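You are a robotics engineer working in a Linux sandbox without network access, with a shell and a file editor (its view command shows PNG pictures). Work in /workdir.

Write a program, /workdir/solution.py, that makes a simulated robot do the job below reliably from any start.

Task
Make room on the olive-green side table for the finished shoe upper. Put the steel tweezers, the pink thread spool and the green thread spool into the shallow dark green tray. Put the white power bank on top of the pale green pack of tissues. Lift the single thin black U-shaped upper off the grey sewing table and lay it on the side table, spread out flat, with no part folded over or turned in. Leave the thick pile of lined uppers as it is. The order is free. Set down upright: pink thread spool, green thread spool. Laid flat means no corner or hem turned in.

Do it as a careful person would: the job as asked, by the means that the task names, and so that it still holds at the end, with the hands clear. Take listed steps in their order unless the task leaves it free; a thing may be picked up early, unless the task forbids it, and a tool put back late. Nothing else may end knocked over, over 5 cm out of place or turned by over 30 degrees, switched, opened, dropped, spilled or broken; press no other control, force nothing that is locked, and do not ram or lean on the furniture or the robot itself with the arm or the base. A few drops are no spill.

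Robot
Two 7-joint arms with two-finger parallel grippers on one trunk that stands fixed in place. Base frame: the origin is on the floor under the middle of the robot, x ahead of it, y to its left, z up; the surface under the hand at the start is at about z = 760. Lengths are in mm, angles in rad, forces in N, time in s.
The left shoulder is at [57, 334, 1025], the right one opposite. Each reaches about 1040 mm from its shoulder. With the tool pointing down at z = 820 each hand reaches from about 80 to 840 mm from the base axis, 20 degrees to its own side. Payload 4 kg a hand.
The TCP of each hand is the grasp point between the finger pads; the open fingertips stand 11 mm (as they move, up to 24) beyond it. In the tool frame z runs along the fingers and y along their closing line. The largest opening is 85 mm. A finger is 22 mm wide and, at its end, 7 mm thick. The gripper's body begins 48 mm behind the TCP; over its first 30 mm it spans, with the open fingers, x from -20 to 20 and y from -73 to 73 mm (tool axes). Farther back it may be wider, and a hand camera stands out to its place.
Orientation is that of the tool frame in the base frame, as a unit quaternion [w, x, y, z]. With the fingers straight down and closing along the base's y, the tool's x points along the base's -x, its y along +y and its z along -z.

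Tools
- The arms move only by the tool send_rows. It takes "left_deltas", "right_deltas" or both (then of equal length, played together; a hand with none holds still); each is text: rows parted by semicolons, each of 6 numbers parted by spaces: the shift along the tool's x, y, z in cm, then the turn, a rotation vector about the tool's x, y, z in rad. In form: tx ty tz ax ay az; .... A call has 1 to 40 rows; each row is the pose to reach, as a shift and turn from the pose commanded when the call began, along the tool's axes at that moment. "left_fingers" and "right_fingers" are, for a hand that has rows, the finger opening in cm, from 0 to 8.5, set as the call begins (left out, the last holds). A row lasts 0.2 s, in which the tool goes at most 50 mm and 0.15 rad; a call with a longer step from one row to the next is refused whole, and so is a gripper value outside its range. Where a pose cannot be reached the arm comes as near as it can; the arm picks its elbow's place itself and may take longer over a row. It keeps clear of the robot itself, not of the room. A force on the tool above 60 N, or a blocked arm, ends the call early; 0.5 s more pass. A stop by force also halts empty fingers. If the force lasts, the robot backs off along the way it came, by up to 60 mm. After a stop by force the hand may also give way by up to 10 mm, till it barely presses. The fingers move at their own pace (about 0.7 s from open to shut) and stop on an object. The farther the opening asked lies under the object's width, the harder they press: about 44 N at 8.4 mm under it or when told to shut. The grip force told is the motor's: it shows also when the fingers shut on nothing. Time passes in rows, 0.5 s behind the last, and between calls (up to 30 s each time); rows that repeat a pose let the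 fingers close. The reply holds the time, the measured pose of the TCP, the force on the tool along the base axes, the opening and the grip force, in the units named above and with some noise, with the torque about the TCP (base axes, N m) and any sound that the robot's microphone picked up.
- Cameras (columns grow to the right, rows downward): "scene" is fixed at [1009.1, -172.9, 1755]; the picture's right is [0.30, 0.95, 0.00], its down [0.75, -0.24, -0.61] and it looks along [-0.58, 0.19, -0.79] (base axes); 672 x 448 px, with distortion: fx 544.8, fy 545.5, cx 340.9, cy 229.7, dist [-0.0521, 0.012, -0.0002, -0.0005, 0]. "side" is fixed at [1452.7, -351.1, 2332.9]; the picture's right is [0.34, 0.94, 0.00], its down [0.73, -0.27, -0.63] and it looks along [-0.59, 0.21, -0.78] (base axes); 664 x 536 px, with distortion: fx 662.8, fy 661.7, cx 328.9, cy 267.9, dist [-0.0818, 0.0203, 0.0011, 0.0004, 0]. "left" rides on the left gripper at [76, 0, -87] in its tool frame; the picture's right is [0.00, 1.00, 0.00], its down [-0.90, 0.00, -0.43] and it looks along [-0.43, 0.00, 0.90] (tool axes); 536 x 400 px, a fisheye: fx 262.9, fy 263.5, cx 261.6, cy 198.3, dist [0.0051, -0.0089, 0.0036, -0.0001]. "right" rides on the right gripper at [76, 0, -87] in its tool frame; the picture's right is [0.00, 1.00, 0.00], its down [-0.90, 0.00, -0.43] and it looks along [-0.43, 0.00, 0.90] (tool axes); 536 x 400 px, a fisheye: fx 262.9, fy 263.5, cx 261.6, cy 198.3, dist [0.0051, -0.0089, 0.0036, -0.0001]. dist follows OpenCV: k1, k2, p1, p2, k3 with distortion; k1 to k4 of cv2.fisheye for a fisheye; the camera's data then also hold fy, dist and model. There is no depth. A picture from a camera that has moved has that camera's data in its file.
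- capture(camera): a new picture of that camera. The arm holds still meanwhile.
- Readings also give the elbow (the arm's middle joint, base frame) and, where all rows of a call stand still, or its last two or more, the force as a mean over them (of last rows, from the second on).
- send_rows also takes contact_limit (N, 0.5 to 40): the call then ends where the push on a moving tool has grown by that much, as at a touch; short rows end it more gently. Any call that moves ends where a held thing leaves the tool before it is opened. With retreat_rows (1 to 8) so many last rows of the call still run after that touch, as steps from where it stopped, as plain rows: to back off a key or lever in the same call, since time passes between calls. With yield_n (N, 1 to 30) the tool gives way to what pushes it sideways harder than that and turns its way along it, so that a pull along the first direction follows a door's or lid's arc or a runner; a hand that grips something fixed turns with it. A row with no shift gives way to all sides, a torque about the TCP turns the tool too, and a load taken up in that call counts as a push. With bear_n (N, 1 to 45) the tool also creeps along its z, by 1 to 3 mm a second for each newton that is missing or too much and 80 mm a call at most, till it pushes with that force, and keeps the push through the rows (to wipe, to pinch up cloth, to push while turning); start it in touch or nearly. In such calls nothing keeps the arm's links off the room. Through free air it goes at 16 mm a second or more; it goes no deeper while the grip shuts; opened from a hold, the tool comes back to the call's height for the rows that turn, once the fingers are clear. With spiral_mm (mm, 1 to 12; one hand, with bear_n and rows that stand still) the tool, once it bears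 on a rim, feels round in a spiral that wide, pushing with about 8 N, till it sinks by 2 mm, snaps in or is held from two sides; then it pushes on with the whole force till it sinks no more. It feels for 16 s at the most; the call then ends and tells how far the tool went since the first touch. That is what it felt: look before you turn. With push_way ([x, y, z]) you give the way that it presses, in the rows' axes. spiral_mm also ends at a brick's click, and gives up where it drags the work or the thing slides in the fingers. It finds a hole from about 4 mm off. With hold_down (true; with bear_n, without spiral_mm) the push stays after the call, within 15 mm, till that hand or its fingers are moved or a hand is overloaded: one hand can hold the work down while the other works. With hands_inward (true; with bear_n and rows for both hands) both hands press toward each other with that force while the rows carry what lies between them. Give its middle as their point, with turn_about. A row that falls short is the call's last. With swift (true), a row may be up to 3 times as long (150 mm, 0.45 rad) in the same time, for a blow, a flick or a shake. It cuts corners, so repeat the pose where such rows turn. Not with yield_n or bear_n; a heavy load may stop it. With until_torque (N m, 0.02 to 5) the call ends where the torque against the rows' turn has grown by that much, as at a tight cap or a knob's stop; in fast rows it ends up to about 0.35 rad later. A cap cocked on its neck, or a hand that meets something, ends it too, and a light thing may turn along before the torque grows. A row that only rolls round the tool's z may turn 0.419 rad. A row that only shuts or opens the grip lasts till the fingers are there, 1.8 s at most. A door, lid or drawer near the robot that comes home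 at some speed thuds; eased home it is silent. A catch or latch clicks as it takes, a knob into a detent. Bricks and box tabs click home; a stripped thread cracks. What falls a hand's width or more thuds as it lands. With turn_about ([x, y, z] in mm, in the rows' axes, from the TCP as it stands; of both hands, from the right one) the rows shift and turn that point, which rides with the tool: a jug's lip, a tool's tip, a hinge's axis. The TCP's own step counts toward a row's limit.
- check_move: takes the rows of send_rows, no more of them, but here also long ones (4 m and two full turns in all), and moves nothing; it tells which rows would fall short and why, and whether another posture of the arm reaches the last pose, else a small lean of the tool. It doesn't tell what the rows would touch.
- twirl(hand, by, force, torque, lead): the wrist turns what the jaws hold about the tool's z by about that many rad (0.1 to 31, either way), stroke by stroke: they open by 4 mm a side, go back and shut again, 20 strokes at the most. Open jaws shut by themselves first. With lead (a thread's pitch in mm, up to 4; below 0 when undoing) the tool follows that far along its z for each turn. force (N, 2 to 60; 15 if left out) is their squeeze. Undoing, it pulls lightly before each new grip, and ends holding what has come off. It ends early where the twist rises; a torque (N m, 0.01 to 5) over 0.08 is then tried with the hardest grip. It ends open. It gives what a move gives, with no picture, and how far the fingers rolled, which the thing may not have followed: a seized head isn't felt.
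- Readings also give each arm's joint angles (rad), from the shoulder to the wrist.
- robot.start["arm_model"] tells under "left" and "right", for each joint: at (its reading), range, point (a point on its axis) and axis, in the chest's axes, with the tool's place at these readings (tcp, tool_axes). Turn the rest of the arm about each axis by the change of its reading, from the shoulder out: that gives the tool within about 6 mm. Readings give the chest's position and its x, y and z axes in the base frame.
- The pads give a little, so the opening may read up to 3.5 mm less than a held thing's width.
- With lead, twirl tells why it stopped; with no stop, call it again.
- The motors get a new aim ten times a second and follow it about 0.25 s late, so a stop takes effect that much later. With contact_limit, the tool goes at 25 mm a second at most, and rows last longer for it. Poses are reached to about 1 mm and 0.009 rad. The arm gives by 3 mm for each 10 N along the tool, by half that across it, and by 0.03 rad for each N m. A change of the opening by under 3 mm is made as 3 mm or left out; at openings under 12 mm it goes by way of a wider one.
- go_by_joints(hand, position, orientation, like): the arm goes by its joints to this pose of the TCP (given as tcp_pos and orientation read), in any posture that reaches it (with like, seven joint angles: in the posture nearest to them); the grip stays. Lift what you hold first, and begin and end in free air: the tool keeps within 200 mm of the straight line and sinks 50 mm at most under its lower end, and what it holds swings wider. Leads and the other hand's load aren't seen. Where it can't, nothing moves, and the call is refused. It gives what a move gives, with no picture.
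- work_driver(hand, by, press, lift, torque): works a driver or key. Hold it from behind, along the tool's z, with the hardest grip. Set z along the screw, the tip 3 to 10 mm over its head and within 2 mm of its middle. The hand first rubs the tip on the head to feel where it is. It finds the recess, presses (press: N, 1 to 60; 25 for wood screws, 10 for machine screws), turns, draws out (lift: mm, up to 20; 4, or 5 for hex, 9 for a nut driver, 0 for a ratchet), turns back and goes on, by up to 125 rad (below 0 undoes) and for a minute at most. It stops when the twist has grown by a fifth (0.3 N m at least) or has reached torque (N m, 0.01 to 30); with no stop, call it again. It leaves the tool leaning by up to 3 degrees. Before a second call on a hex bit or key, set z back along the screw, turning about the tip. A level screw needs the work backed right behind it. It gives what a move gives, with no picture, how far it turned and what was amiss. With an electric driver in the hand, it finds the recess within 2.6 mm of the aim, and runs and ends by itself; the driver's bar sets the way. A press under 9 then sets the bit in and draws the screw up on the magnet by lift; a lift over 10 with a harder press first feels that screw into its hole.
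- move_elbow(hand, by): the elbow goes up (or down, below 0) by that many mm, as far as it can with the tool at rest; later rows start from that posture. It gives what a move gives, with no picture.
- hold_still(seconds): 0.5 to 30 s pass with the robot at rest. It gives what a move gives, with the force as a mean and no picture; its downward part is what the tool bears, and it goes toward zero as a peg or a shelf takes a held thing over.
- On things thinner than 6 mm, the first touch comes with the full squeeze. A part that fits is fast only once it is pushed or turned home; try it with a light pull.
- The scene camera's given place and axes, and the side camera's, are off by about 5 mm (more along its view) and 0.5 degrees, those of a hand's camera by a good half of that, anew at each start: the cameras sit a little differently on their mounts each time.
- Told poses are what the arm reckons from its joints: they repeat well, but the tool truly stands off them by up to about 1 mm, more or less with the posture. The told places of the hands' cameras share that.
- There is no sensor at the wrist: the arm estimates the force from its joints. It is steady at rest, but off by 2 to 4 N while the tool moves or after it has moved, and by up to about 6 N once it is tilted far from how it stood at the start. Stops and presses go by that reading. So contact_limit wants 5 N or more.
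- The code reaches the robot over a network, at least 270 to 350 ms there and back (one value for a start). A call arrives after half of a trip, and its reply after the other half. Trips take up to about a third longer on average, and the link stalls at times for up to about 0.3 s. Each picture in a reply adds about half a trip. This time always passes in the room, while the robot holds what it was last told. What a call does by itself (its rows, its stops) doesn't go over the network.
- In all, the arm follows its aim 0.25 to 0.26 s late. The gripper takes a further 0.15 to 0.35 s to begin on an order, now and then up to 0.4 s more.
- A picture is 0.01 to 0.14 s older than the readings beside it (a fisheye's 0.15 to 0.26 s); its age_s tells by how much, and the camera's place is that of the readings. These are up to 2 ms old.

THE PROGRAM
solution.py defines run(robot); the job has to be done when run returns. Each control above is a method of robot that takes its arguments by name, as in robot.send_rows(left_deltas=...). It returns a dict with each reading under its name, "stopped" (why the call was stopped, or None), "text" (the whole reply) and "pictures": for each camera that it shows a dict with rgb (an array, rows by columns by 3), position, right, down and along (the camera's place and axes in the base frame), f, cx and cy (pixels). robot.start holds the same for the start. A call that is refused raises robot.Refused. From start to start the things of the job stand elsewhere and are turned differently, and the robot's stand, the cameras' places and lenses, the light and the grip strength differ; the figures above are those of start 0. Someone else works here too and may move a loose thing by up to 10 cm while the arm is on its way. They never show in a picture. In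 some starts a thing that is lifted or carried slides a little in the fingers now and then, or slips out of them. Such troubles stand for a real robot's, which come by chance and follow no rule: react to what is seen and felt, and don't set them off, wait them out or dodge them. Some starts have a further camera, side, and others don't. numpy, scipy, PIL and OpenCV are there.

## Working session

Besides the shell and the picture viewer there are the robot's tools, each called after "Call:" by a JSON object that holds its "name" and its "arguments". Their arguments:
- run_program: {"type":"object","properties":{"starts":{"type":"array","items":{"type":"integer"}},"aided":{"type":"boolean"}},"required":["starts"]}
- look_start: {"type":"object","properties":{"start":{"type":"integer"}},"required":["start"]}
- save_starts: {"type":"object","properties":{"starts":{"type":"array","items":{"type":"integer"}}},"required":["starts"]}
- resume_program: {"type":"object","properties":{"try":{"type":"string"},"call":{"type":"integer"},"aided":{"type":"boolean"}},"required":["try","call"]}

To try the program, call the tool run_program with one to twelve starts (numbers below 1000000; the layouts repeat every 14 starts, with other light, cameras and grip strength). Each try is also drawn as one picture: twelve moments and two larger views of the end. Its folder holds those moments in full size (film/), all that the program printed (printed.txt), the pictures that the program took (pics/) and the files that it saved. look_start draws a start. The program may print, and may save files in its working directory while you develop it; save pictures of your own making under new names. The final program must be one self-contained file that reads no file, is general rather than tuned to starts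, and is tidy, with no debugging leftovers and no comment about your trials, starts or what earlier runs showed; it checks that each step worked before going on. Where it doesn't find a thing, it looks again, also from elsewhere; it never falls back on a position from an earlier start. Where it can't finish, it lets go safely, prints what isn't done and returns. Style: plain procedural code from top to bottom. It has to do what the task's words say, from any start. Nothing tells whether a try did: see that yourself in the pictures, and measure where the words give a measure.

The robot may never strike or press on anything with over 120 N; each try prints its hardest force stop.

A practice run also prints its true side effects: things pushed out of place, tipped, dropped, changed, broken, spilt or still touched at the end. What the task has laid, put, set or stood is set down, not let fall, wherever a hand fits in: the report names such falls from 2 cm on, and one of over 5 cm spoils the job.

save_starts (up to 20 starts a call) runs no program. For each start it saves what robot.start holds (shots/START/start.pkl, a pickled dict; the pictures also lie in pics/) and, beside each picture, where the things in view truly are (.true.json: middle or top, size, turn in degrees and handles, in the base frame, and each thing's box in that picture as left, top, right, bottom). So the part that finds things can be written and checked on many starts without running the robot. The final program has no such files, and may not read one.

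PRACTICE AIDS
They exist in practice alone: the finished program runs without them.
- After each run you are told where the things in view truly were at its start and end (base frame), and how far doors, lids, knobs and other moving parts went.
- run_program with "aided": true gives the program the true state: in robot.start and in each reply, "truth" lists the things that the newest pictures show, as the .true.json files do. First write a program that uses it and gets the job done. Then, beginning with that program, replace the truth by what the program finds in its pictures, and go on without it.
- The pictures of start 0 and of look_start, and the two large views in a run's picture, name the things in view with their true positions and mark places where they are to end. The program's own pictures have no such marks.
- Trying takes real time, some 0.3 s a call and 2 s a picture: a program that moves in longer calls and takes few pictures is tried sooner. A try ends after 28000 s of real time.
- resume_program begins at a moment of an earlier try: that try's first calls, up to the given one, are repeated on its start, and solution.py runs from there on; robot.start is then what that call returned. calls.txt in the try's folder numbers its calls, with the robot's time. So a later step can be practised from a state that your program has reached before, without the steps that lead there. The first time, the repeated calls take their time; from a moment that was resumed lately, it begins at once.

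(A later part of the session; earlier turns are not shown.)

```bash
cd /workdir; mkdir -p dev; python3 -c "
import json,pickle
for s in range(20):
    st=pickle.load(open(f'shots/{s}/start.pkl','rb'))
    print('== ',s, st['left_tcp_pos'],st['right_tcp_pos'],st['left_orientation'],st['right_orientation'],st['chest position'],st['chest axes'][0],st['pictures']['scene']['position'],st['pictures']['scene']['rgb'].shape,st['pictures']['left']['rgb'].shape,st['pictures']['left']['f'])
    seen={}
    for c in st['pictures']:
        for t in json.load(open(f'shots/{s}/pics/000_{c}.true.json'))['things']:
            seen[(t['name'],str(t.get('centre')))]=t
    for t in seen.values():
        print('   ',{k:v for k,v in t.items() if k not in('box','tilt','corners')})
"
```

```text
==  0 [528.0, 293.2, 1000.1] [452.8, -80.6, 1025.1] [0.001, 0.0, 1.0, 0.0] [0.0, 0.0, 1.0, 0.0] [0.1, -0.0, 1024.5] [1.0, 0.0, 0.0] [1009.1 -172.9 1755. ] (448, 672, 3) (400, 536, 3) 262.9
    {'name': 'tweezers', 'centre': [340.0, 95.0, 764.0], 'size': [120.0, 9.0, 8.0], 'yaw': -85.0, 'foot_top_z': [760.0, 767.0]}
    {'name': 'bobbin tray', 'centre': [310.0, -280.0, 765.0], 'size': [150.0, 100.0, 11.0], 'yaw': -90.0, 'foot_top_z': [760.0, 771.0]}
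    {'name': 'thread spool', 'centre': [370.0, 250.0, 781.0], 'size': [28.0, 28.0, 43.0], 'yaw': -90.0, 'foot_top_z': [760.0, 803.0]}
    {'name': 'thread spool', 'centre': [470.0, 150.0, 781.0], 'size': [28.0, 28.0, 43.0], 'yaw': -90.0, 'foot_top_z': [760.0, 803.0]}
    {'name': 'power bank', 'centre': [274.0, 141.0, 770.0], 'size': [62.0, 95.0, 20.0], 'yaw': -87.0, 'foot_top_z': [760.0, 780.0]}
    {'name': 'pack of tissues', 'centre': [370.0, -450.0, 772.0], 'size': [100.0, 185.0, 24.0], 'yaw': -90.0, 'foot_top_z': [760.0, 784.0]}
    {'name': 'shoe upper', 'centre': [574.0, -116.0, 762.0], 'top_z': 762.0, 'own_corners': [[463.0, -53.0, 762.0], [459.0, -208.0, 762.0], [727.0, -216.0, 762.0], [631.0, 57.0, 762.0]], 'lies_open': 1.0}
    {'name': 'side table', 'top': [470.0, 400.0, 760.0], 'size': [540.0, 480.0], 'yaw': -90.0}
==  1 [501.9, 376.0, 1086.5] [441.9, -127.0, 1057.5] [0.0, 0.0, 1.0, 0.0] [0.0, 0.0, 1.0, 0.0] [-0.0, -0.0, 1024.8] [1.0, -0.0002, 0.0] [1019.7 -493.6 1613.5] (448, 672, 3) (400, 536, 3) 262.9
    {'name': 'tweezers', 'centre': [407.0, 301.0, 764.0], 'size': [120.0, 9.0, 8.0], 'yaw': -120.0, 'foot_top_z': [760.0, 767.0]}
    {'name': 'bobbin tray', 'centre': [323.0, -171.0, 765.0], 'size': [150.0, 100.0, 11.0], 'yaw': -47.0, 'foot_top_z': [760.0, 771.0]}
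    {'name': 'thread spool', 'centre': [252.0, 352.0, 781.0], 'size': [28.0, 28.0, 43.0], 'yaw': 52.0, 'foot_top_z': [760.0, 803.0]}
    {'name': 'thread spool', 'centre': [624.0, 166.0, 781.0], 'size': [28.0, 28.0, 43.0], 'yaw': -172.0, 'foot_top_z': [760.0, 803.0]}
    {'name': 'power bank', 'centre': [452.0, 145.0, 770.0], 'size': [62.0, 95.0, 20.0], 'yaw': -118.0, 'foot_top_z': [760.0, 780.0]}
    {'name': 'pack of tissues', 'centre': [325.0, -517.0, 772.0], 'size': [100.0, 185.0, 24.0], 'yaw': 92.0, 'foot_top_z': [760.0, 784.0]}
    {'name': 'shoe upper', 'centre': [574.0, -166.0, 762.0], 'top_z': 762.0, 'own_corners': [[463.0, -103.0, 762.0], [459.0, -258.0, 762.0], [727.0, -266.0, 762.0], [631.0, 7.0, 762.0]], 'lies_open': 1.0}
    {'name': 'side table', 'top': [470.0, 350.0, 760.0], 'size': [540.0, 480.0], 'yaw': -90.0}
==  2 [515.3, 547.9, 1015.0] [376.2, -1.5, 1092.9] [0.001, 0.001, 1.0, 0.0] [0.0, 0.0, 1.0, 0.0] [0.2, -0.0, 1024.8] [1.0, -0.0002, 0.0] [ 914.8 -738.4 1470.2] (448, 672, 3) (400, 536, 3) 262.9
    {'name': 'tweezers', 'centre': [614.0, 154.0, 764.0], 'size': [120.0, 9.0, 8.0], 'yaw': -157.0, 'foot_top_z': [760.0, 767.0]}
    {'name': 'bobbin tray', 'centre': [431.0, -253.0, 765.0], 'size': [150.0, 100.0, 11.0], 'yaw': -80.0, 'foot_top_z': [760.0, 771.0]}
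    {'name': 'thread spool', 'centre': [615.0, 654.0, 781.0], 'size': [28.0, 28.0, 43.0], 'yaw': 147.0, 'foot_top_z': [760.0, 803.0]}
    {'name': 'thread spool', 'centre': [500.0, 216.0, 781.0], 'size': [28.0, 28.0, 43.0], 'yaw': 54.0, 'foot_top_z': [760.0, 803.0]}
    {'name': 'power bank', 'centre': [502.0, 474.0, 770.0], 'size': [62.0, 95.0, 20.0], 'yaw': 0.0, 'foot_top_z': [760.0, 780.0]}
    {'name': 'pack of tissues', 'centre': [571.0, -356.0, 772.0], 'size': [100.0, 185.0, 24.0], 'yaw': 3.0, 'foot_top_z': [760.0, 784.0]}
    {'name': 'shoe upper', 'centre': [674.0, -67.0, 762.0], 'top_z': 762.0, 'own_corners': [[563.0, -3.0, 762.0], [559.0, -158.0, 762.0], [827.0, -166.0, 762.0], [731.0, 107.0, 762.0]], 'lies_open': 1.0}
    {'name': 'side table', 'top': [570.0, 450.0, 760.0], 'size': [540.0, 480.0], 'yaw': -90.0}
==  3 [506.3, 556.6, 993.8] [376.4, 2.8, 1071.7] [0.0, 0.0, 1.0, 0.0] [0.001, 0.0, 1.0, 0.001] [-0.1, 0.0, 1024.8] [1.0, -0.0002, 0.0] [ 992.  -398.6 2046.1] (448, 672, 3) (400, 536, 3) 262.9
    {'name': 'tweezers', 'centre': [279.0, 143.0, 764.0], 'size': [120.0, 9.0, 8.0], 'yaw': -129.0, 'foot_top_z': [760.0, 767.0]}
    {'name': 'bobbin tray', 'centre': [304.0, -99.0, 765.0], 'size': [150.0, 100.0, 11.0], 'yaw': -178.0, 'foot_top_z': [760.0, 771.0]}
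    {'name': 'thread spool', 'centre': [419.0, 542.0, 781.0], 'size': [28.0, 28.0, 43.0], 'yaw': 60.0, 'foot_top_z': [760.0, 803.0]}
    {'name': 'thread spool', 'centre': [358.0, 522.0, 781.0], 'size': [28.0, 28.0, 43.0], 'yaw': -108.0, 'foot_top_z': [760.0, 803.0]}
    {'name': 'power bank', 'centre': [494.0, 371.0, 770.0], 'size': [62.0, 95.0, 20.0], 'yaw': 74.0, 'foot_top_z': [760.0, 780.0]}
    {'name': 'pack of tissues', 'centre': [331.0, -322.0, 772.0], 'size': [100.0, 185.0, 24.0], 'yaw': 90.0, 'foot_top_z': [760.0, 784.0]}
    {'name': 'shoe upper', 'centre': [574.0, -66.0, 762.0], 'top_z': 762.0, 'own_corners': [[463.0, -3.0, 762.0], [459.0, -158.0, 762.0], [727.0, -166.0, 762.0], [631.0, 107.0, 762.0]], 'lies_open': 1.0}
    {'name': 'side table', 'top': [470.0, 450.0, 760.0], 'size': [540.0, 480.0], 'yaw': -90.0}
==  4 [455.5, 296.7, 1054.6] [443.3, -120.5, 1047.7] [0.0, 0.0, 1.0, 0.0] [0.0, 0.0, 1.0, 0.001] [-0.1, 0.0, 1024.8] [1.0, 0.0, 0.0] [1196.1  325.5 1719. ] (448, 672, 3) (400, 536, 3) 262.9
    {'name': 'tweezers', 'centre': [438.0, 439.0, 764.0], 'size': [120.0, 9.0, 8.0], 'yaw': -91.0, 'foot_top_z': [760.0, 767.0]}
    {'name': 'bobbin tray', 'centre': [383.0, -306.0, 765.0], 'size': [150.0, 100.0, 11.0], 'yaw': -128.0, 'foot_top_z': [760.0, 771.0]}
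    {'name': 'thread spool', 'centre': [517.0, 184.0, 781.0], 'size': [28.0, 28.0, 43.0], 'yaw': -69.0, 'foot_top_z': [760.0, 803.0]}
    {'name': 'thread spool', 'centre': [493.0, 343.0, 781.0], 'size': [28.0, 28.0, 43.0], 'yaw': -178.0, 'foot_top_z': [760.0, 803.0]}
    {'name': 'power bank', 'centre': [432.0, 171.0, 770.0], 'size': [62.0, 95.0, 20.0], 'yaw': -91.0, 'foot_top_z': [760.0, 780.0]}
    {'name': 'pack of tissues', 'centre': [486.0, -508.0, 772.0], 'size': [100.0, 185.0, 24.0], 'yaw': -75.0, 'foot_top_z': [760.0, 784.0]}
    {'name': 'shoe upper', 'centre': [674.0, -166.0, 762.0], 'top_z': 762.0, 'own_corners': [[563.0, -103.0, 762.0], [559.0, -258.0, 762.0], [827.0, -266.0, 762.0], [731.0, 7.0, 762.0]], 'lies_open': 1.0}
    {'name': 'side table', 'top': [570.0, 350.0, 760.0], 'size': [540.0, 480.0], 'yaw': -90.0}
==  5 [447.3, 310.2, 1095.7] [453.6, -74.6, 1059.7] [0.002, 0.001, 1.0, 0.0] [0.0, 0.001, 1.0, 0.0] [0.0, -0.0, 1024.8] [1.0, -0.0002, 0.0] [1181.1  196.  1759.5] (448, 672, 3) (400, 536, 3) 262.9
    {'name': 'tweezers', 'centre': [388.0, 203.0, 764.0], 'size': [120.0, 9.0, 8.0], 'yaw': 151.0, 'foot_top_z': [760.0, 767.0]}
    {'name': 'bobbin tray', 'centre': [472.0, -247.0, 765.0], 'size': [150.0, 100.0, 11.0], 'yaw': 3.0, 'foot_top_z': [760.0, 771.0]}
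    {'name': 'thread spool', 'centre': [624.0, 181.0, 781.0], 'size': [28.0, 28.0, 43.0], 'yaw': 37.0, 'foot_top_z': [760.0, 803.0]}
    {'name': 'thread spool', 'centre': [766.0, 329.0, 781.0], 'size': [28.0, 28.0, 43.0], 'yaw': -122.0, 'foot_top_z': [760.0, 803.0]}
    {'name': 'power bank', 'centre': [407.0, 436.0, 770.0], 'size': [62.0, 95.0, 20.0], 'yaw': -119.0, 'foot_top_z': [760.0, 780.0]}
    {'name': 'pack of tissues', 'centre': [497.0, -418.0, 772.0], 'size': [100.0, 185.0, 24.0], 'yaw': -95.0, 'foot_top_z': [760.0, 785.0]}
    {'name': 'shoe upper', 'centre': [674.0, -67.0, 762.0], 'top_z': 762.0, 'own_corners': [[563.0, -3.0, 762.0], [559.0, -158.0, 762.0], [827.0, -166.0, 762.0], [731.0, 107.0, 762.0]], 'lies_open': 1.0}
    {'name': 'side table', 'top': [570.0, 450.0, 760.0], 'size': [540.0, 480.0], 'yaw': -90.0}
==  6 [534.6, 529.7, 1003.3] [536.2, -87.0, 1015.6] [0.0, 0.0, 1.0, 0.0] [0.0, 0.0, 1.0, 0.0] [0.1, -0.2, 1024.7] [1.0, -0.0002, 0.0] [1056.4 -133.1 1801.4] (448, 672, 3) (400, 536, 3) 262.9
    {'name': 'tweezers', 'centre': [401.0, 119.0, 764.0], 'size': [120.0, 9.0, 8.0], 'yaw': -124.0, 'foot_top_z': [760.0, 767.0]}
    {'name': 'bobbin tray', 'centre': [305.0, -135.0, 765.0], 'size': [150.0, 100.0, 11.0], 'yaw': -41.0, 'foot_top_z': [760.0, 771.0]}
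    {'name': 'thread spool', 'centre': [427.0, 554.0, 781.0], 'size': [28.0, 28.0, 43.0], 'yaw': 140.0, 'foot_top_z': [760.0, 803.0]}
    {'name': 'thread spool', 'centre': [306.0, 377.0, 781.0], 'size': [28.0, 28.0, 43.0], 'yaw': -50.0, 'foot_top_z': [760.0, 803.0]}
    {'name': 'power bank', 'centre': [295.0, 82.0, 770.0], 'size': [62.0, 95.0, 20.0], 'yaw': 25.0, 'foot_top_z': [760.0, 780.0]}
    {'name': 'pack of tissues', 'centre': [264.0, -517.0, 772.0], 'size': [100.0, 185.0, 24.0], 'yaw': -10.0, 'foot_top_z': [760.0, 784.0]}
    {'name': 'shoe upper', 'centre': [574.0, -166.0, 762.0], 'top_z': 762.0, 'own_corners': [[463.0, -103.0, 762.0], [459.0, -258.0, 762.0], [727.0, -266.0, 762.0], [631.0, 7.0, 762.0]], 'lies_open': 1.0}
    {'name': 'side table', 'top': [470.0, 350.0, 760.0], 'size': [540.0, 480.0], 'yaw': -90.0}
==  7 [489.1, 392.2, 1020.5] [374.0, -41.4, 1082.7] [0.0, 0.001, 1.0, 0.0] [0.0, 0.002, 1.0, 0.001] [0.0, 0.1, 1024.9] [1.0, -0.0002, 0.0] [ 846.9 -611.9 1548.1] (448, 672, 3) (400, 536, 3) 262.9
    {'name': 'tweezers', 'centre': [508.0, 417.0, 764.0], 'size': [120.0, 9.0, 8.0], 'yaw': -113.0, 'foot_top_z': [760.0, 767.0]}
    {'name': 'bobbin tray', 'centre': [448.0, -55.0, 765.0], 'size': [150.0, 100.0, 11.0], 'yaw': -2.0, 'foot_top_z': [760.0, 771.0]}
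    {'name': 'thread spool', 'centre': [668.0, 255.0, 781.0], 'size': [28.0, 28.0, 43.0], 'yaw': -43.0, 'foot_top_z': [760.0, 803.0]}
    {'name': 'thread spool', 'centre': [651.0, 407.0, 781.0], 'size': [28.0, 28.0, 43.0], 'yaw': 171.0, 'foot_top_z': [760.0, 803.0]}
    {'name': 'power bank', 'centre': [412.0, 219.0, 770.0], 'size': [62.0, 95.0, 20.0], 'yaw': -106.0, 'foot_top_z': [760.0, 780.0]}
    {'name': 'pack of tissues', 'centre': [516.0, -291.0, 772.0], 'size': [100.0, 185.0, 24.0], 'yaw': -47.0, 'foot_top_z': [760.0, 784.0]}
    {'name': 'shoe upper', 'centre': [674.0, -67.0, 762.0], 'top_z': 762.0, 'own_corners': [[563.0, -3.0, 762.0], [559.0, -158.0, 762.0], [827.0, -166.0, 762.0], [731.0, 107.0, 762.0]], 'lies_open': 1.0}
    {'name': 'side table', 'top': [570.0, 450.0, 760.0], 'size': [540.0, 480.0], 'yaw': -90.0}
==  8 [517.2, 411.8, 1027.5] [451.2, -88.4, 1054.7] [0.0, 0.0, 1.0, 0.001] [0.0, 0.0, 1.0, 0.0] [0.1, 0.1, 1024.8] [1.0, -0.0002, 0.0] [1282.2 -272.8 1573.6] (448, 672, 3) (400, 536, 3) 262.9
    {'name': 'tweezers', 'centre': [641.0, 230.0, 764.0], 'size': [120.0, 9.0, 8.0], 'yaw': -56.0, 'foot_top_z': [760.0, 767.0]}
    {'name': 'bobbin tray', 'centre': [421.0, -80.0, 765.0], 'size': [150.0, 100.0, 11.0], 'yaw': 147.0, 'foot_top_z': [760.0, 771.0]}
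    {'name': 'thread spool', 'centre': [455.0, 260.0, 781.0], 'size': [28.0, 28.0, 43.0], 'yaw': -93.0, 'foot_top_z': [760.0, 803.0]}
    {'name': 'thread spool', 'centre': [676.0, 369.0, 781.0], 'size': [28.0, 28.0, 43.0], 'yaw': -140.0, 'foot_top_z': [760.0, 803.0]}
    {'name': 'power bank', 'centre': [366.0, 300.0, 770.0], 'size': [62.0, 95.0, 20.0], 'yaw': 108.0, 'foot_top_z': [760.0, 780.0]}
    {'name': 'pack of tissues', 'centre': [484.0, -455.0, 772.0], 'size': [100.0, 185.0, 24.0], 'yaw': 114.0, 'foot_top_z': [760.0, 785.0]}
    {'name': 'shoe upper', 'centre': [674.0, -117.0, 762.0], 'top_z': 762.0, 'own_corners': [[563.0, -53.0, 762.0], [559.0, -208.0, 762.0], [827.0, -216.0, 762.0], [731.0, 57.0, 762.0]], 'lies_open': 1.0}
    {'name': 'side table', 'top': [570.0, 400.0, 760.0], 'size': [540.0, 480.0], 'yaw': -90.0}
==  9 [536.7, 287.3, 1003.5] [508.3, -192.7, 1029.0] [0.0, 0.0, 1.0, 0.0] [0.0, 0.0, 1.0, -0.001] [-0.0, 0.0, 1024.9] [1.0, -0.0002, 0.0] [1500.9 -533.5 1624.9] (448, 672, 3) (400, 536, 3) 262.9
    {'name': 'tweezers', 'centre': [282.0, 77.0, 764.0], 'size': [120.0, 9.0, 8.0], 'yaw': 132.0, 'foot_top_z': [760.0, 767.0]}
    {'name': 'bobbin tray', 'centre': [336.0, -360.0, 765.0], 'size': [150.0, 100.0, 11.0], 'yaw': -87.0, 'foot_top_z': [760.0, 771.0]}
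    {'name': 'thread spool', 'centre': [402.0, 379.0, 781.0], 'size': [28.0, 28.0, 43.0], 'yaw': -174.0, 'foot_top_z': [760.0, 803.0]}
    {'name': 'thread spool', 'centre': [538.0, 70.0, 781.0], 'size': [28.0, 28.0, 43.0], 'yaw': 5.0, 'foot_top_z': [760.0, 803.0]}
    {'name': 'power bank', 'centre': [334.0, 221.0, 770.0], 'size': [62.0, 95.0, 20.0], 'yaw': -139.0, 'foot_top_z': [760.0, 780.0]}
    {'name': 'pack of tissues', 'centre': [411.0, -526.0, 772.0], 'size': [100.0, 185.0, 24.0], 'yaw': -90.0, 'foot_top_z': [760.0, 785.0]}
    {'name': 'shoe upper', 'centre': [574.0, -166.0, 762.0], 'top_z': 762.0, 'own_corners': [[463.0, -103.0, 762.0], [459.0, -258.0, 762.0], [727.0, -266.0, 762.0], [631.0, 7.0, 762.0]], 'lies_open': 1.0}
    {'name': 'side table', 'top': [470.0, 350.0, 760.0], 'size': [540.0, 480.0], 'yaw': -90.0}
    {'name': 'foot pressure screw', 'centre': [448.0, -637.0, 1019.0], 'handles': [[448.0, -637.0, 1029.0]], 'moves': 'turns', 'axis': [0.0, 0.0, -1.0], 'pivot': [448.0, -637.0, 997.0], 'now': 135.0, 'shut_open': [0.0, 270.0]}
==  10 [412.5, 540.5, 996.4] [375.7, -14.1, 1074.6] [-0.001, 0.002, 1.0, 0.001] [0.0, 0.0, 1.0, 0.0] [0.1, -0.1, 1024.9] [1.0, -0.0002, 0.0] [1309.7  332.9 1483.7] (448, 672, 3) (400, 536, 3) 262.9
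    {'name': 'tweezers', 'centre': [404.0, 316.0, 764.0], 'size': [120.0, 9.0, 8.0], 'yaw': 103.0, 'foot_top_z': [760.0, 767.0]}
    {'name': 'bobbin tray', 'centre': [321.0, -87.0, 765.0], 'size': [150.0, 100.0, 11.0], 'yaw': -100.0, 'foot_top_z': [760.0, 771.0]}
    {'name': 'thread spool', 'centre': [529.0, 502.0, 781.0], 'size': [28.0, 28.0, 43.0], 'yaw': -74.0, 'foot_top_z': [760.0, 803.0]}
    {'name': 'thread spool', 'centre': [616.0, 476.0, 781.0], 'size': [28.0, 28.0, 43.0], 'yaw': -157.0, 'foot_top_z': [760.0, 803.0]}
    {'name': 'power bank', 'centre': [371.0, 450.0, 770.0], 'size': [62.0, 95.0, 20.0], 'yaw': 135.0, 'foot_top_z': [760.0, 780.0]}
    {'name': 'pack of tissues', 'centre': [372.0, -312.0, 772.0], 'size': [100.0, 185.0, 24.0], 'yaw': -177.0, 'foot_top_z': [760.0, 784.0]}
    {'name': 'shoe upper', 'centre': [624.0, -117.0, 762.0], 'top_z': 762.0, 'own_corners': [[513.0, -53.0, 762.0], [509.0, -208.0, 762.0], [777.0, -216.0, 762.0], [681.0, 57.0, 762.0]], 'lies_open': 1.0}
    {'name': 'side table', 'top': [520.0, 400.0, 760.0], 'size': [540.0, 480.0], 'yaw': -90.0}
==  11 [460.1, 424.6, 1065.2] [448.2, -103.6, 1086.6] [0.001, -0.001, 1.0, -0.001] [0.0, 0.0, 1.0, 0.0] [-0.1, -0.1, 1025.0] [1.0, -0.0002, 0.0] [ 943.6 -351.6 1770.5] (448, 672, 3) (400, 536, 3) 262.9
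    {'name': 'tweezers', 'centre': [491.0, 132.0, 764.0], 'size': [120.0, 9.0, 8.0], 'yaw': -135.0, 'foot_top_z': [760.0, 767.0]}
    {'name': 'bobbin tray', 'centre': [408.0, -196.0, 765.0], 'size': [150.0, 100.0, 11.0], 'yaw': -112.0, 'foot_top_z': [760.0, 771.0]}
    {'name': 'thread spool', 'centre': [384.0, 404.0, 781.0], 'size': [28.0, 28.0, 43.0], 'yaw': 22.0, 'foot_top_z': [760.0, 803.0]}
    {'name': 'thread spool', 'centre': [453.0, 310.0, 781.0], 'size': [28.0, 28.0, 43.0], 'yaw': 61.0, 'foot_top_z': [760.0, 803.0]}
    {'name': 'power bank', 'centre': [350.0, 196.0, 770.0], 'size': [62.0, 95.0, 20.0], 'yaw': -102.0, 'foot_top_z': [760.0, 780.0]}
    {'name': 'pack of tissues', 'centre': [398.0, -397.0, 772.0], 'size': [100.0, 185.0, 24.0], 'yaw': 118.0, 'foot_top_z': [760.0, 784.0]}
    {'name': 'shoe upper', 'centre': [674.0, -117.0, 762.0], 'top_z': 762.0, 'own_corners': [[563.0, -53.0, 762.0], [559.0, -208.0, 762.0], [827.0, -216.0, 762.0], [731.0, 57.0, 762.0]], 'lies_open': 1.0}
    {'name': 'side table', 'top': [570.0, 400.0, 760.0], 'size': [540.0, 480.0], 'yaw': -90.0}
==  12 [420.5, 344.6, 1065.8] [446.3, -111.1, 1097.8] [0.0, -0.001, 1.0, 0.0] [0.0, 0.002, 1.0, -0.001] [-0.2, -0.1, 1024.8] [1.0, -0.0002, 0.0] [1160.6 -153.1 1661.2] (448, 672, 3) (400, 536, 3) 262.9
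    {'name': 'tweezers', 'centre': [318.0, 72.0, 764.0], 'size': [120.0, 9.0, 8.0], 'yaw': -72.0, 'foot_top_z': [760.0, 767.0]}
    {'name': 'bobbin tray', 'centre': [375.0, -299.0, 765.0], 'size': [150.0, 100.0, 11.0], 'yaw': -15.0, 'foot_top_z': [760.0, 771.0]}
    {'name': 'thread spool', 'centre': [623.0, 316.0, 781.0], 'size': [28.0, 28.0, 43.0], 'yaw': 83.0, 'foot_top_z': [760.0, 803.0]}
    {'name': 'thread spool', 'centre': [561.0, 343.0, 781.0], 'size': [28.0, 28.0, 43.0], 'yaw': -2.0, 'foot_top_z': [760.0, 803.0]}
    {'name': 'power bank', 'centre': [332.0, 314.0, 770.0], 'size': [62.0, 95.0, 20.0], 'yaw': -26.0, 'foot_top_z': [760.0, 780.0]}
    {'name': 'pack of tissues', 'centre': [396.0, -437.0, 772.0], 'size': [100.0, 185.0, 24.0], 'yaw': -88.0, 'foot_top_z': [760.0, 784.0]}
    {'name': 'shoe upper', 'centre': [624.0, -117.0, 762.0], 'top_z': 762.0, 'own_corners': [[513.0, -53.0, 762.0], [509.0, -208.0, 762.0], [777.0, -216.0, 762.0], [681.0, 57.0, 762.0]], 'lies_open': 1.0}
    {'name': 'side table', 'top': [520.0, 400.0, 760.0], 'size': [540.0, 480.0], 'yaw': -90.0}
==  13 [473.5, 411.4, 1008.2] [453.3, -76.9, 1094.3] [0.001, 0.0, 1.0, 0.001] [0.001, 0.001, 1.0, 0.0] [-0.1, 0.1, 1024.8] [1.0, -0.0002, 0.0] [1151.5  -38.6 1693.1] (448, 672, 3) (400, 536, 3) 262.9
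    {'name': 'tweezers', 'centre': [413.0, 196.0, 764.0], 'size': [120.0, 9.0, 8.0], 'yaw': -69.0, 'foot_top_z': [760.0, 767.0]}
    {'name': 'bobbin tray', 'centre': [348.0, -214.0, 765.0], 'size': [150.0, 100.0, 11.0], 'yaw': -159.0, 'foot_top_z': [760.0, 771.0]}
    {'name': 'thread spool', 'centre': [503.0, 490.0, 781.0], 'size': [28.0, 28.0, 43.0], 'yaw': 24.0, 'foot_top_z': [760.0, 803.0]}
    {'name': 'thread spool', 'centre': [550.0, 414.0, 781.0], 'size': [28.0, 28.0, 43.0], 'yaw': -150.0, 'foot_top_z': [760.0, 803.0]}
    {'name': 'power bank', 'centre': [300.0, 130.0, 770.0], 'size': [62.0, 95.0, 20.0], 'yaw': -153.0, 'foot_top_z': [760.0, 780.0]}
    {'name': 'pack of tissues', 'centre': [374.0, -411.0, 772.0], 'size': [100.0, 185.0, 24.0], 'yaw': -114.0, 'foot_top_z': [760.0, 784.0]}
    {'name': 'shoe upper', 'centre': [624.0, -117.0, 762.0], 'top_z': 762.0, 'own_corners': [[513.0, -53.0, 762.0], [509.0, -208.0, 762.0], [777.0, -216.0, 762.0], [681.0, 57.0, 762.0]], 'lies_open': 1.0}
    {'name': 'side table', 'top': [520.0, 400.0, 760.0], 'size': [540.0, 480.0], 'yaw': -90.0}
==  14 [530.2, 334.2, 996.4] [445.0, -116.1, 1072.7] [0.0, 0.001, 1.0, 0.001] [0.0, 0.0, 1.0, 0.0] [0.0, 0.1, 1024.6] [1.0, -0.0002, 0.0] [1186.4 -476.1 1953.9] (448, 672, 3) (400, 536, 3) 262.9
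    {'name': 'tweezers', 'centre': [340.0, 95.0, 764.0], 'size': [120.0, 9.0, 8.0], 'yaw': -85.0, 'foot_top_z': [760.0, 767.0]}
    {'name': 'bobbin tray', 'centre': [310.0, -280.0, 765.0], 'size': [150.0, 100.0, 11.0], 'yaw': -90.0, 'foot_top_z': [760.0, 771.0]}
    {'name': 'thread spool', 'centre': [370.0, 250.0, 781.0], 'size': [28.0, 28.0, 43.0], 'yaw': -90.0, 'foot_top_z': [760.0, 803.0]}
    {'name': 'thread spool', 'centre': [470.0, 150.0, 781.0], 'size': [28.0, 28.0, 43.0], 'yaw': -90.0, 'foot_top_z': [760.0, 803.0]}
    {'name': 'power bank', 'centre': [274.0, 141.0, 770.0], 'size': [62.0, 95.0, 20.0], 'yaw': -87.0, 'foot_top_z': [760.0, 780.0]}
    {'name': 'pack of tissues', 'centre': [370.0, -450.0, 772.0], 'size': [100.0, 185.0, 24.0], 'yaw': -90.0, 'foot_top_z': [760.0, 784.0]}
    {'name': 'shoe upper', 'centre': [574.0, -116.0, 762.0], 'top_z': 762.0, 'own_corners': [[463.0, -53.0, 762.0], [459.0, -208.0, 762.0], [727.0, -216.0, 762.0], [631.0, 57.0, 762.0]], 'lies_open': 1.0}
    {'name': 'side table', 'top': [470.0, 400.0, 760.0], 'size': [540.0, 480.0], 'yaw': -90.0}
==  15 [471.1, 270.4, 1077.8] [530.0, -118.3, 999.2] [0.001, 0.0, 1.0, 0.0] [0.0, 0.0, 1.0, 0.0] [0.0, 0.1, 1025.0] [1.0, 0.0, 0.0] [1287.  -145.7 1458.8] (448, 672, 3) (400, 536, 3) 262.9
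    {'name': 'tweezers', 'centre': [407.0, 301.0, 764.0], 'size': [120.0, 9.0, 8.0], 'yaw': -120.0, 'foot_top_z': [760.0, 767.0]}
    {'name': 'bobbin tray', 'centre': [323.0, -171.0, 765.0], 'size': [150.0, 100.0, 11.0], 'yaw': -47.0, 'foot_top_z': [760.0, 771.0]}
    {'name': 'thread spool', 'centre': [252.0, 352.0, 781.0], 'size': [28.0, 28.0, 43.0], 'yaw': 52.0, 'foot_top_z': [760.0, 803.0]}
    {'name': 'thread spool', 'centre': [624.0, 166.0, 781.0], 'size': [28.0, 28.0, 43.0], 'yaw': -172.0, 'foot_top_z': [760.0, 803.0]}
    {'name': 'power bank', 'centre': [452.0, 145.0, 770.0], 'size': [62.0, 95.0, 20.0], 'yaw': -118.0, 'foot_top_z': [760.0, 780.0]}
    {'name': 'pack of tissues', 'centre': [325.0, -517.0, 772.0], 'size': [100.0, 185.0, 24.0], 'yaw': 93.0, 'foot_top_z': [760.0, 784.0]}
    {'name': 'shoe upper', 'centre': [574.0, -166.0, 762.0], 'top_z': 762.0, 'own_corners': [[463.0, -103.0, 762.0], [459.0, -258.0, 762.0], [727.0, -266.0, 762.0], [631.0, 7.0, 762.0]], 'lies_open': 1.0}
    {'name': 'side table', 'top': [470.0, 350.0, 760.0], 'size': [540.0, 480.0], 'yaw': -90.0}
==  16 [481.0, 493.2, 1012.7] [375.1, -30.9, 1066.4] [0.0, 0.001, 1.0, 0.0] [0.0, 0.001, 1.0, 0.0] [-0.1, -0.0, 1024.8] [1.0, -0.0002, 0.0] [ 910.7 -556.6 1692.5] (448, 672, 3) (400, 536, 3) 262.9
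    {'name': 'tweezers', 'centre': [614.0, 154.0, 764.0], 'size': [120.0, 9.0, 8.0], 'yaw': -157.0, 'foot_top_z': [760.0, 767.0]}
    {'name': 'bobbin tray', 'centre': [431.0, -253.0, 765.0], 'size': [150.0, 100.0, 11.0], 'yaw': -80.0, 'foot_top_z': [760.0, 771.0]}
    {'name': 'thread spool', 'centre': [615.0, 654.0, 781.0], 'size': [28.0, 28.0, 43.0], 'yaw': 147.0, 'foot_top_z': [760.0, 803.0]}
    {'name': 'thread spool', 'centre': [500.0, 216.0, 781.0], 'size': [28.0, 28.0, 43.0], 'yaw': 54.0, 'foot_top_z': [760.0, 803.0]}
    {'name': 'power bank', 'centre': [502.0, 474.0, 770.0], 'size': [62.0, 95.0, 20.0], 'yaw': 0.0, 'foot_top_z': [760.0, 780.0]}
    {'name': 'pack of tissues', 'centre': [571.0, -356.0, 772.0], 'size': [100.0, 185.0, 24.0], 'yaw': 3.0, 'foot_top_z': [760.0, 784.0]}
    {'name': 'shoe upper', 'centre': [674.0, -67.0, 762.0], 'top_z': 762.0, 'own_corners': [[563.0, -3.0, 762.0], [559.0, -158.0, 762.0], [827.0, -166.0, 762.0], [731.0, 107.0, 762.0]], 'lies_open': 1.0}
    {'name': 'side table', 'top': [570.0, 450.0, 760.0], 'size': [540.0, 480.0], 'yaw': -90.0}
==  17 [306.1, 449.3, 1081.8] [453.4, 74.5, 1039.8] [0.0, 0.004, 1.0, 0.002] [0.0, 0.0, 1.0, 0.0] [-0.0, -0.0, 1024.7] [1.0, -0.0002, 0.0] [ 735.1 -508.1 1637.5] (448, 672, 3) (400, 536, 3) 262.9
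    {'name': 'tweezers', 'centre': [279.0, 143.0, 764.0], 'size': [120.0, 9.0, 8.0], 'yaw': -129.0, 'foot_top_z': [760.0, 767.0]}
    {'name': 'bobbin tray', 'centre': [304.0, -99.0, 765.0], 'size': [150.0, 100.0, 11.0], 'yaw': -178.0, 'foot_top_z': [760.0, 771.0]}
    {'name': 'thread spool', 'centre': [419.0, 542.0, 781.0], 'size': [28.0, 28.0, 43.0], 'yaw': 60.0, 'foot_top_z': [760.0, 803.0]}
    {'name': 'thread spool', 'centre': [358.0, 522.0, 781.0], 'size': [28.0, 28.0, 43.0], 'yaw': -108.0, 'foot_top_z': [760.0, 803.0]}
    {'name': 'power bank', 'centre': [494.0, 371.0, 770.0], 'size': [62.0, 95.0, 20.0], 'yaw': 74.0, 'foot_top_z': [760.0, 780.0]}
    {'name': 'pack of tissues', 'centre': [331.0, -322.0, 772.0], 'size': [100.0, 185.0, 24.0], 'yaw': 90.0, 'foot_top_z': [760.0, 784.0]}
    {'name': 'shoe upper', 'centre': [574.0, -66.0, 762.0], 'top_z': 762.0, 'own_corners': [[463.0, -3.0, 762.0], [459.0, -158.0, 762.0], [727.0, -166.0, 762.0], [631.0, 107.0, 762.0]], 'lies_open': 1.0}
    {'name': 'side table', 'top': [470.0, 450.0, 760.0], 'size': [540.0, 480.0], 'yaw': -90.0}
==  18 [470.2, 272.2, 1083.3] [519.1, -159.7, 1000.0] [0.0, 0.0, 1.0, 0.0] [0.0, -0.001, 1.0, 0.002] [0.1, -0.0, 1024.8] [1.0, -0.0002, 0.0] [1223.1  572.  1538.8] (448, 672, 3) (400, 536, 3) 262.9
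    {'name': 'tweezers', 'centre': [438.0, 439.0, 764.0], 'size': [120.0, 9.0, 8.0], 'yaw': -91.0, 'foot_top_z': [760.0, 767.0]}
    {'name': 'bobbin tray', 'centre': [383.0, -306.0, 765.0], 'size': [150.0, 100.0, 11.0], 'yaw': -128.0, 'foot_top_z': [760.0, 771.0]}
    {'name': 'thread spool', 'centre': [517.0, 184.0, 781.0], 'size': [28.0, 28.0, 43.0], 'yaw': -69.0, 'foot_top_z': [760.0, 803.0]}
    {'name': 'thread spool', 'centre': [493.0, 343.0, 781.0], 'size': [28.0, 28.0, 43.0], 'yaw': -178.0, 'foot_top_z': [760.0, 803.0]}
    {'name': 'power bank', 'centre': [432.0, 171.0, 770.0], 'size': [62.0, 95.0, 20.0], 'yaw': -91.0, 'foot_top_z': [760.0, 780.0]}
    {'name': 'pack of tissues', 'centre': [486.0, -508.0, 772.0], 'size': [100.0, 185.0, 24.0], 'yaw': -75.0, 'foot_top_z': [760.0, 784.0]}
    {'name': 'shoe upper', 'centre': [674.0, -167.0, 762.0], 'top_z': 762.0, 'own_corners': [[563.0, -103.0, 762.0], [559.0, -258.0, 762.0], [827.0, -266.0, 762.0], [731.0, 7.0, 762.0]], 'lies_open': 1.0}
    {'name': 'side table', 'top': [570.0, 350.0, 760.0], 'size': [540.0, 480.0], 'yaw': -90.0}
==  19 [458.7, 427.1, 1078.7] [375.0, -26.1, 1016.7] [0.0, 0.001, 1.0, 0.0] [-0.001, 0.0, 1.0, -0.001] [0.1, -0.2, 1024.8] [1.0, -0.0002, 0.0] [1357.8  -21.7 1555.1] (448, 672, 3) (400, 536, 3) 262.9
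    {'name': 'tweezers', 'centre': [388.0, 203.0, 764.0], 'size': [120.0, 9.0, 8.0], 'yaw': 151.0, 'foot_top_z': [760.0, 767.0]}
    {'name': 'bobbin tray', 'centre': [472.0, -247.0, 765.0], 'size': [150.0, 100.0, 11.0], 'yaw': 3.0, 'foot_top_z': [760.0, 771.0]}
    {'name': 'thread spool', 'centre': [624.0, 181.0, 781.0], 'size': [28.0, 28.0, 43.0], 'yaw': 37.0, 'foot_top_z': [760.0, 803.0]}
    {'name': 'thread spool', 'centre': [766.0, 329.0, 781.0], 'size': [28.0, 28.0, 43.0], 'yaw': -122.0, 'foot_top_z': [760.0, 803.0]}
    {'name': 'power bank', 'centre': [407.0, 436.0, 770.0], 'size': [62.0, 95.0, 20.0], 'yaw': -119.0, 'foot_top_z': [760.0, 780.0]}
    {'name': 'pack of tissues', 'centre': [497.0, -418.0, 772.0], 'size': [100.0, 185.0, 24.0], 'yaw': -95.0, 'foot_top_z': [760.0, 785.0]}
    {'name': 'shoe upper', 'centre': [674.0, -67.0, 762.0], 'top_z': 762.0, 'own_corners': [[563.0, -3.0, 762.0], [559.0, -158.0, 762.0], [827.0, -166.0, 762.0], [731.0, 107.0, 762.0]], 'lies_open': 1.0}
    {'name': 'side table', 'top': [570.0, 450.0, 760.0], 'size': [540.0, 480.0], 'yaw': -90.0}
```

```bash
cd /workdir; python3 -c "
import pickle,cv2,numpy as np
for g in range(3):
    ims=[]
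    for s in range(g*6,g*6+6):
        st=pickle.load(open(f'shots/{s}/start.pkl','rb'))
        im=cv2.resize(st['pictures']['scene']['rgb'][:,:,::-1],(672,448))
        cv2.putText(im,str(s),(10,30),0,1,(0,0,255),2)
        ims.append(im)
    cv2.imwrite(f'dev/sheet{g}.png',np.vstack([np.hstack(ims[i:i+2]) for i in (0,2,4)]))
"
```

```text
(no output)
```

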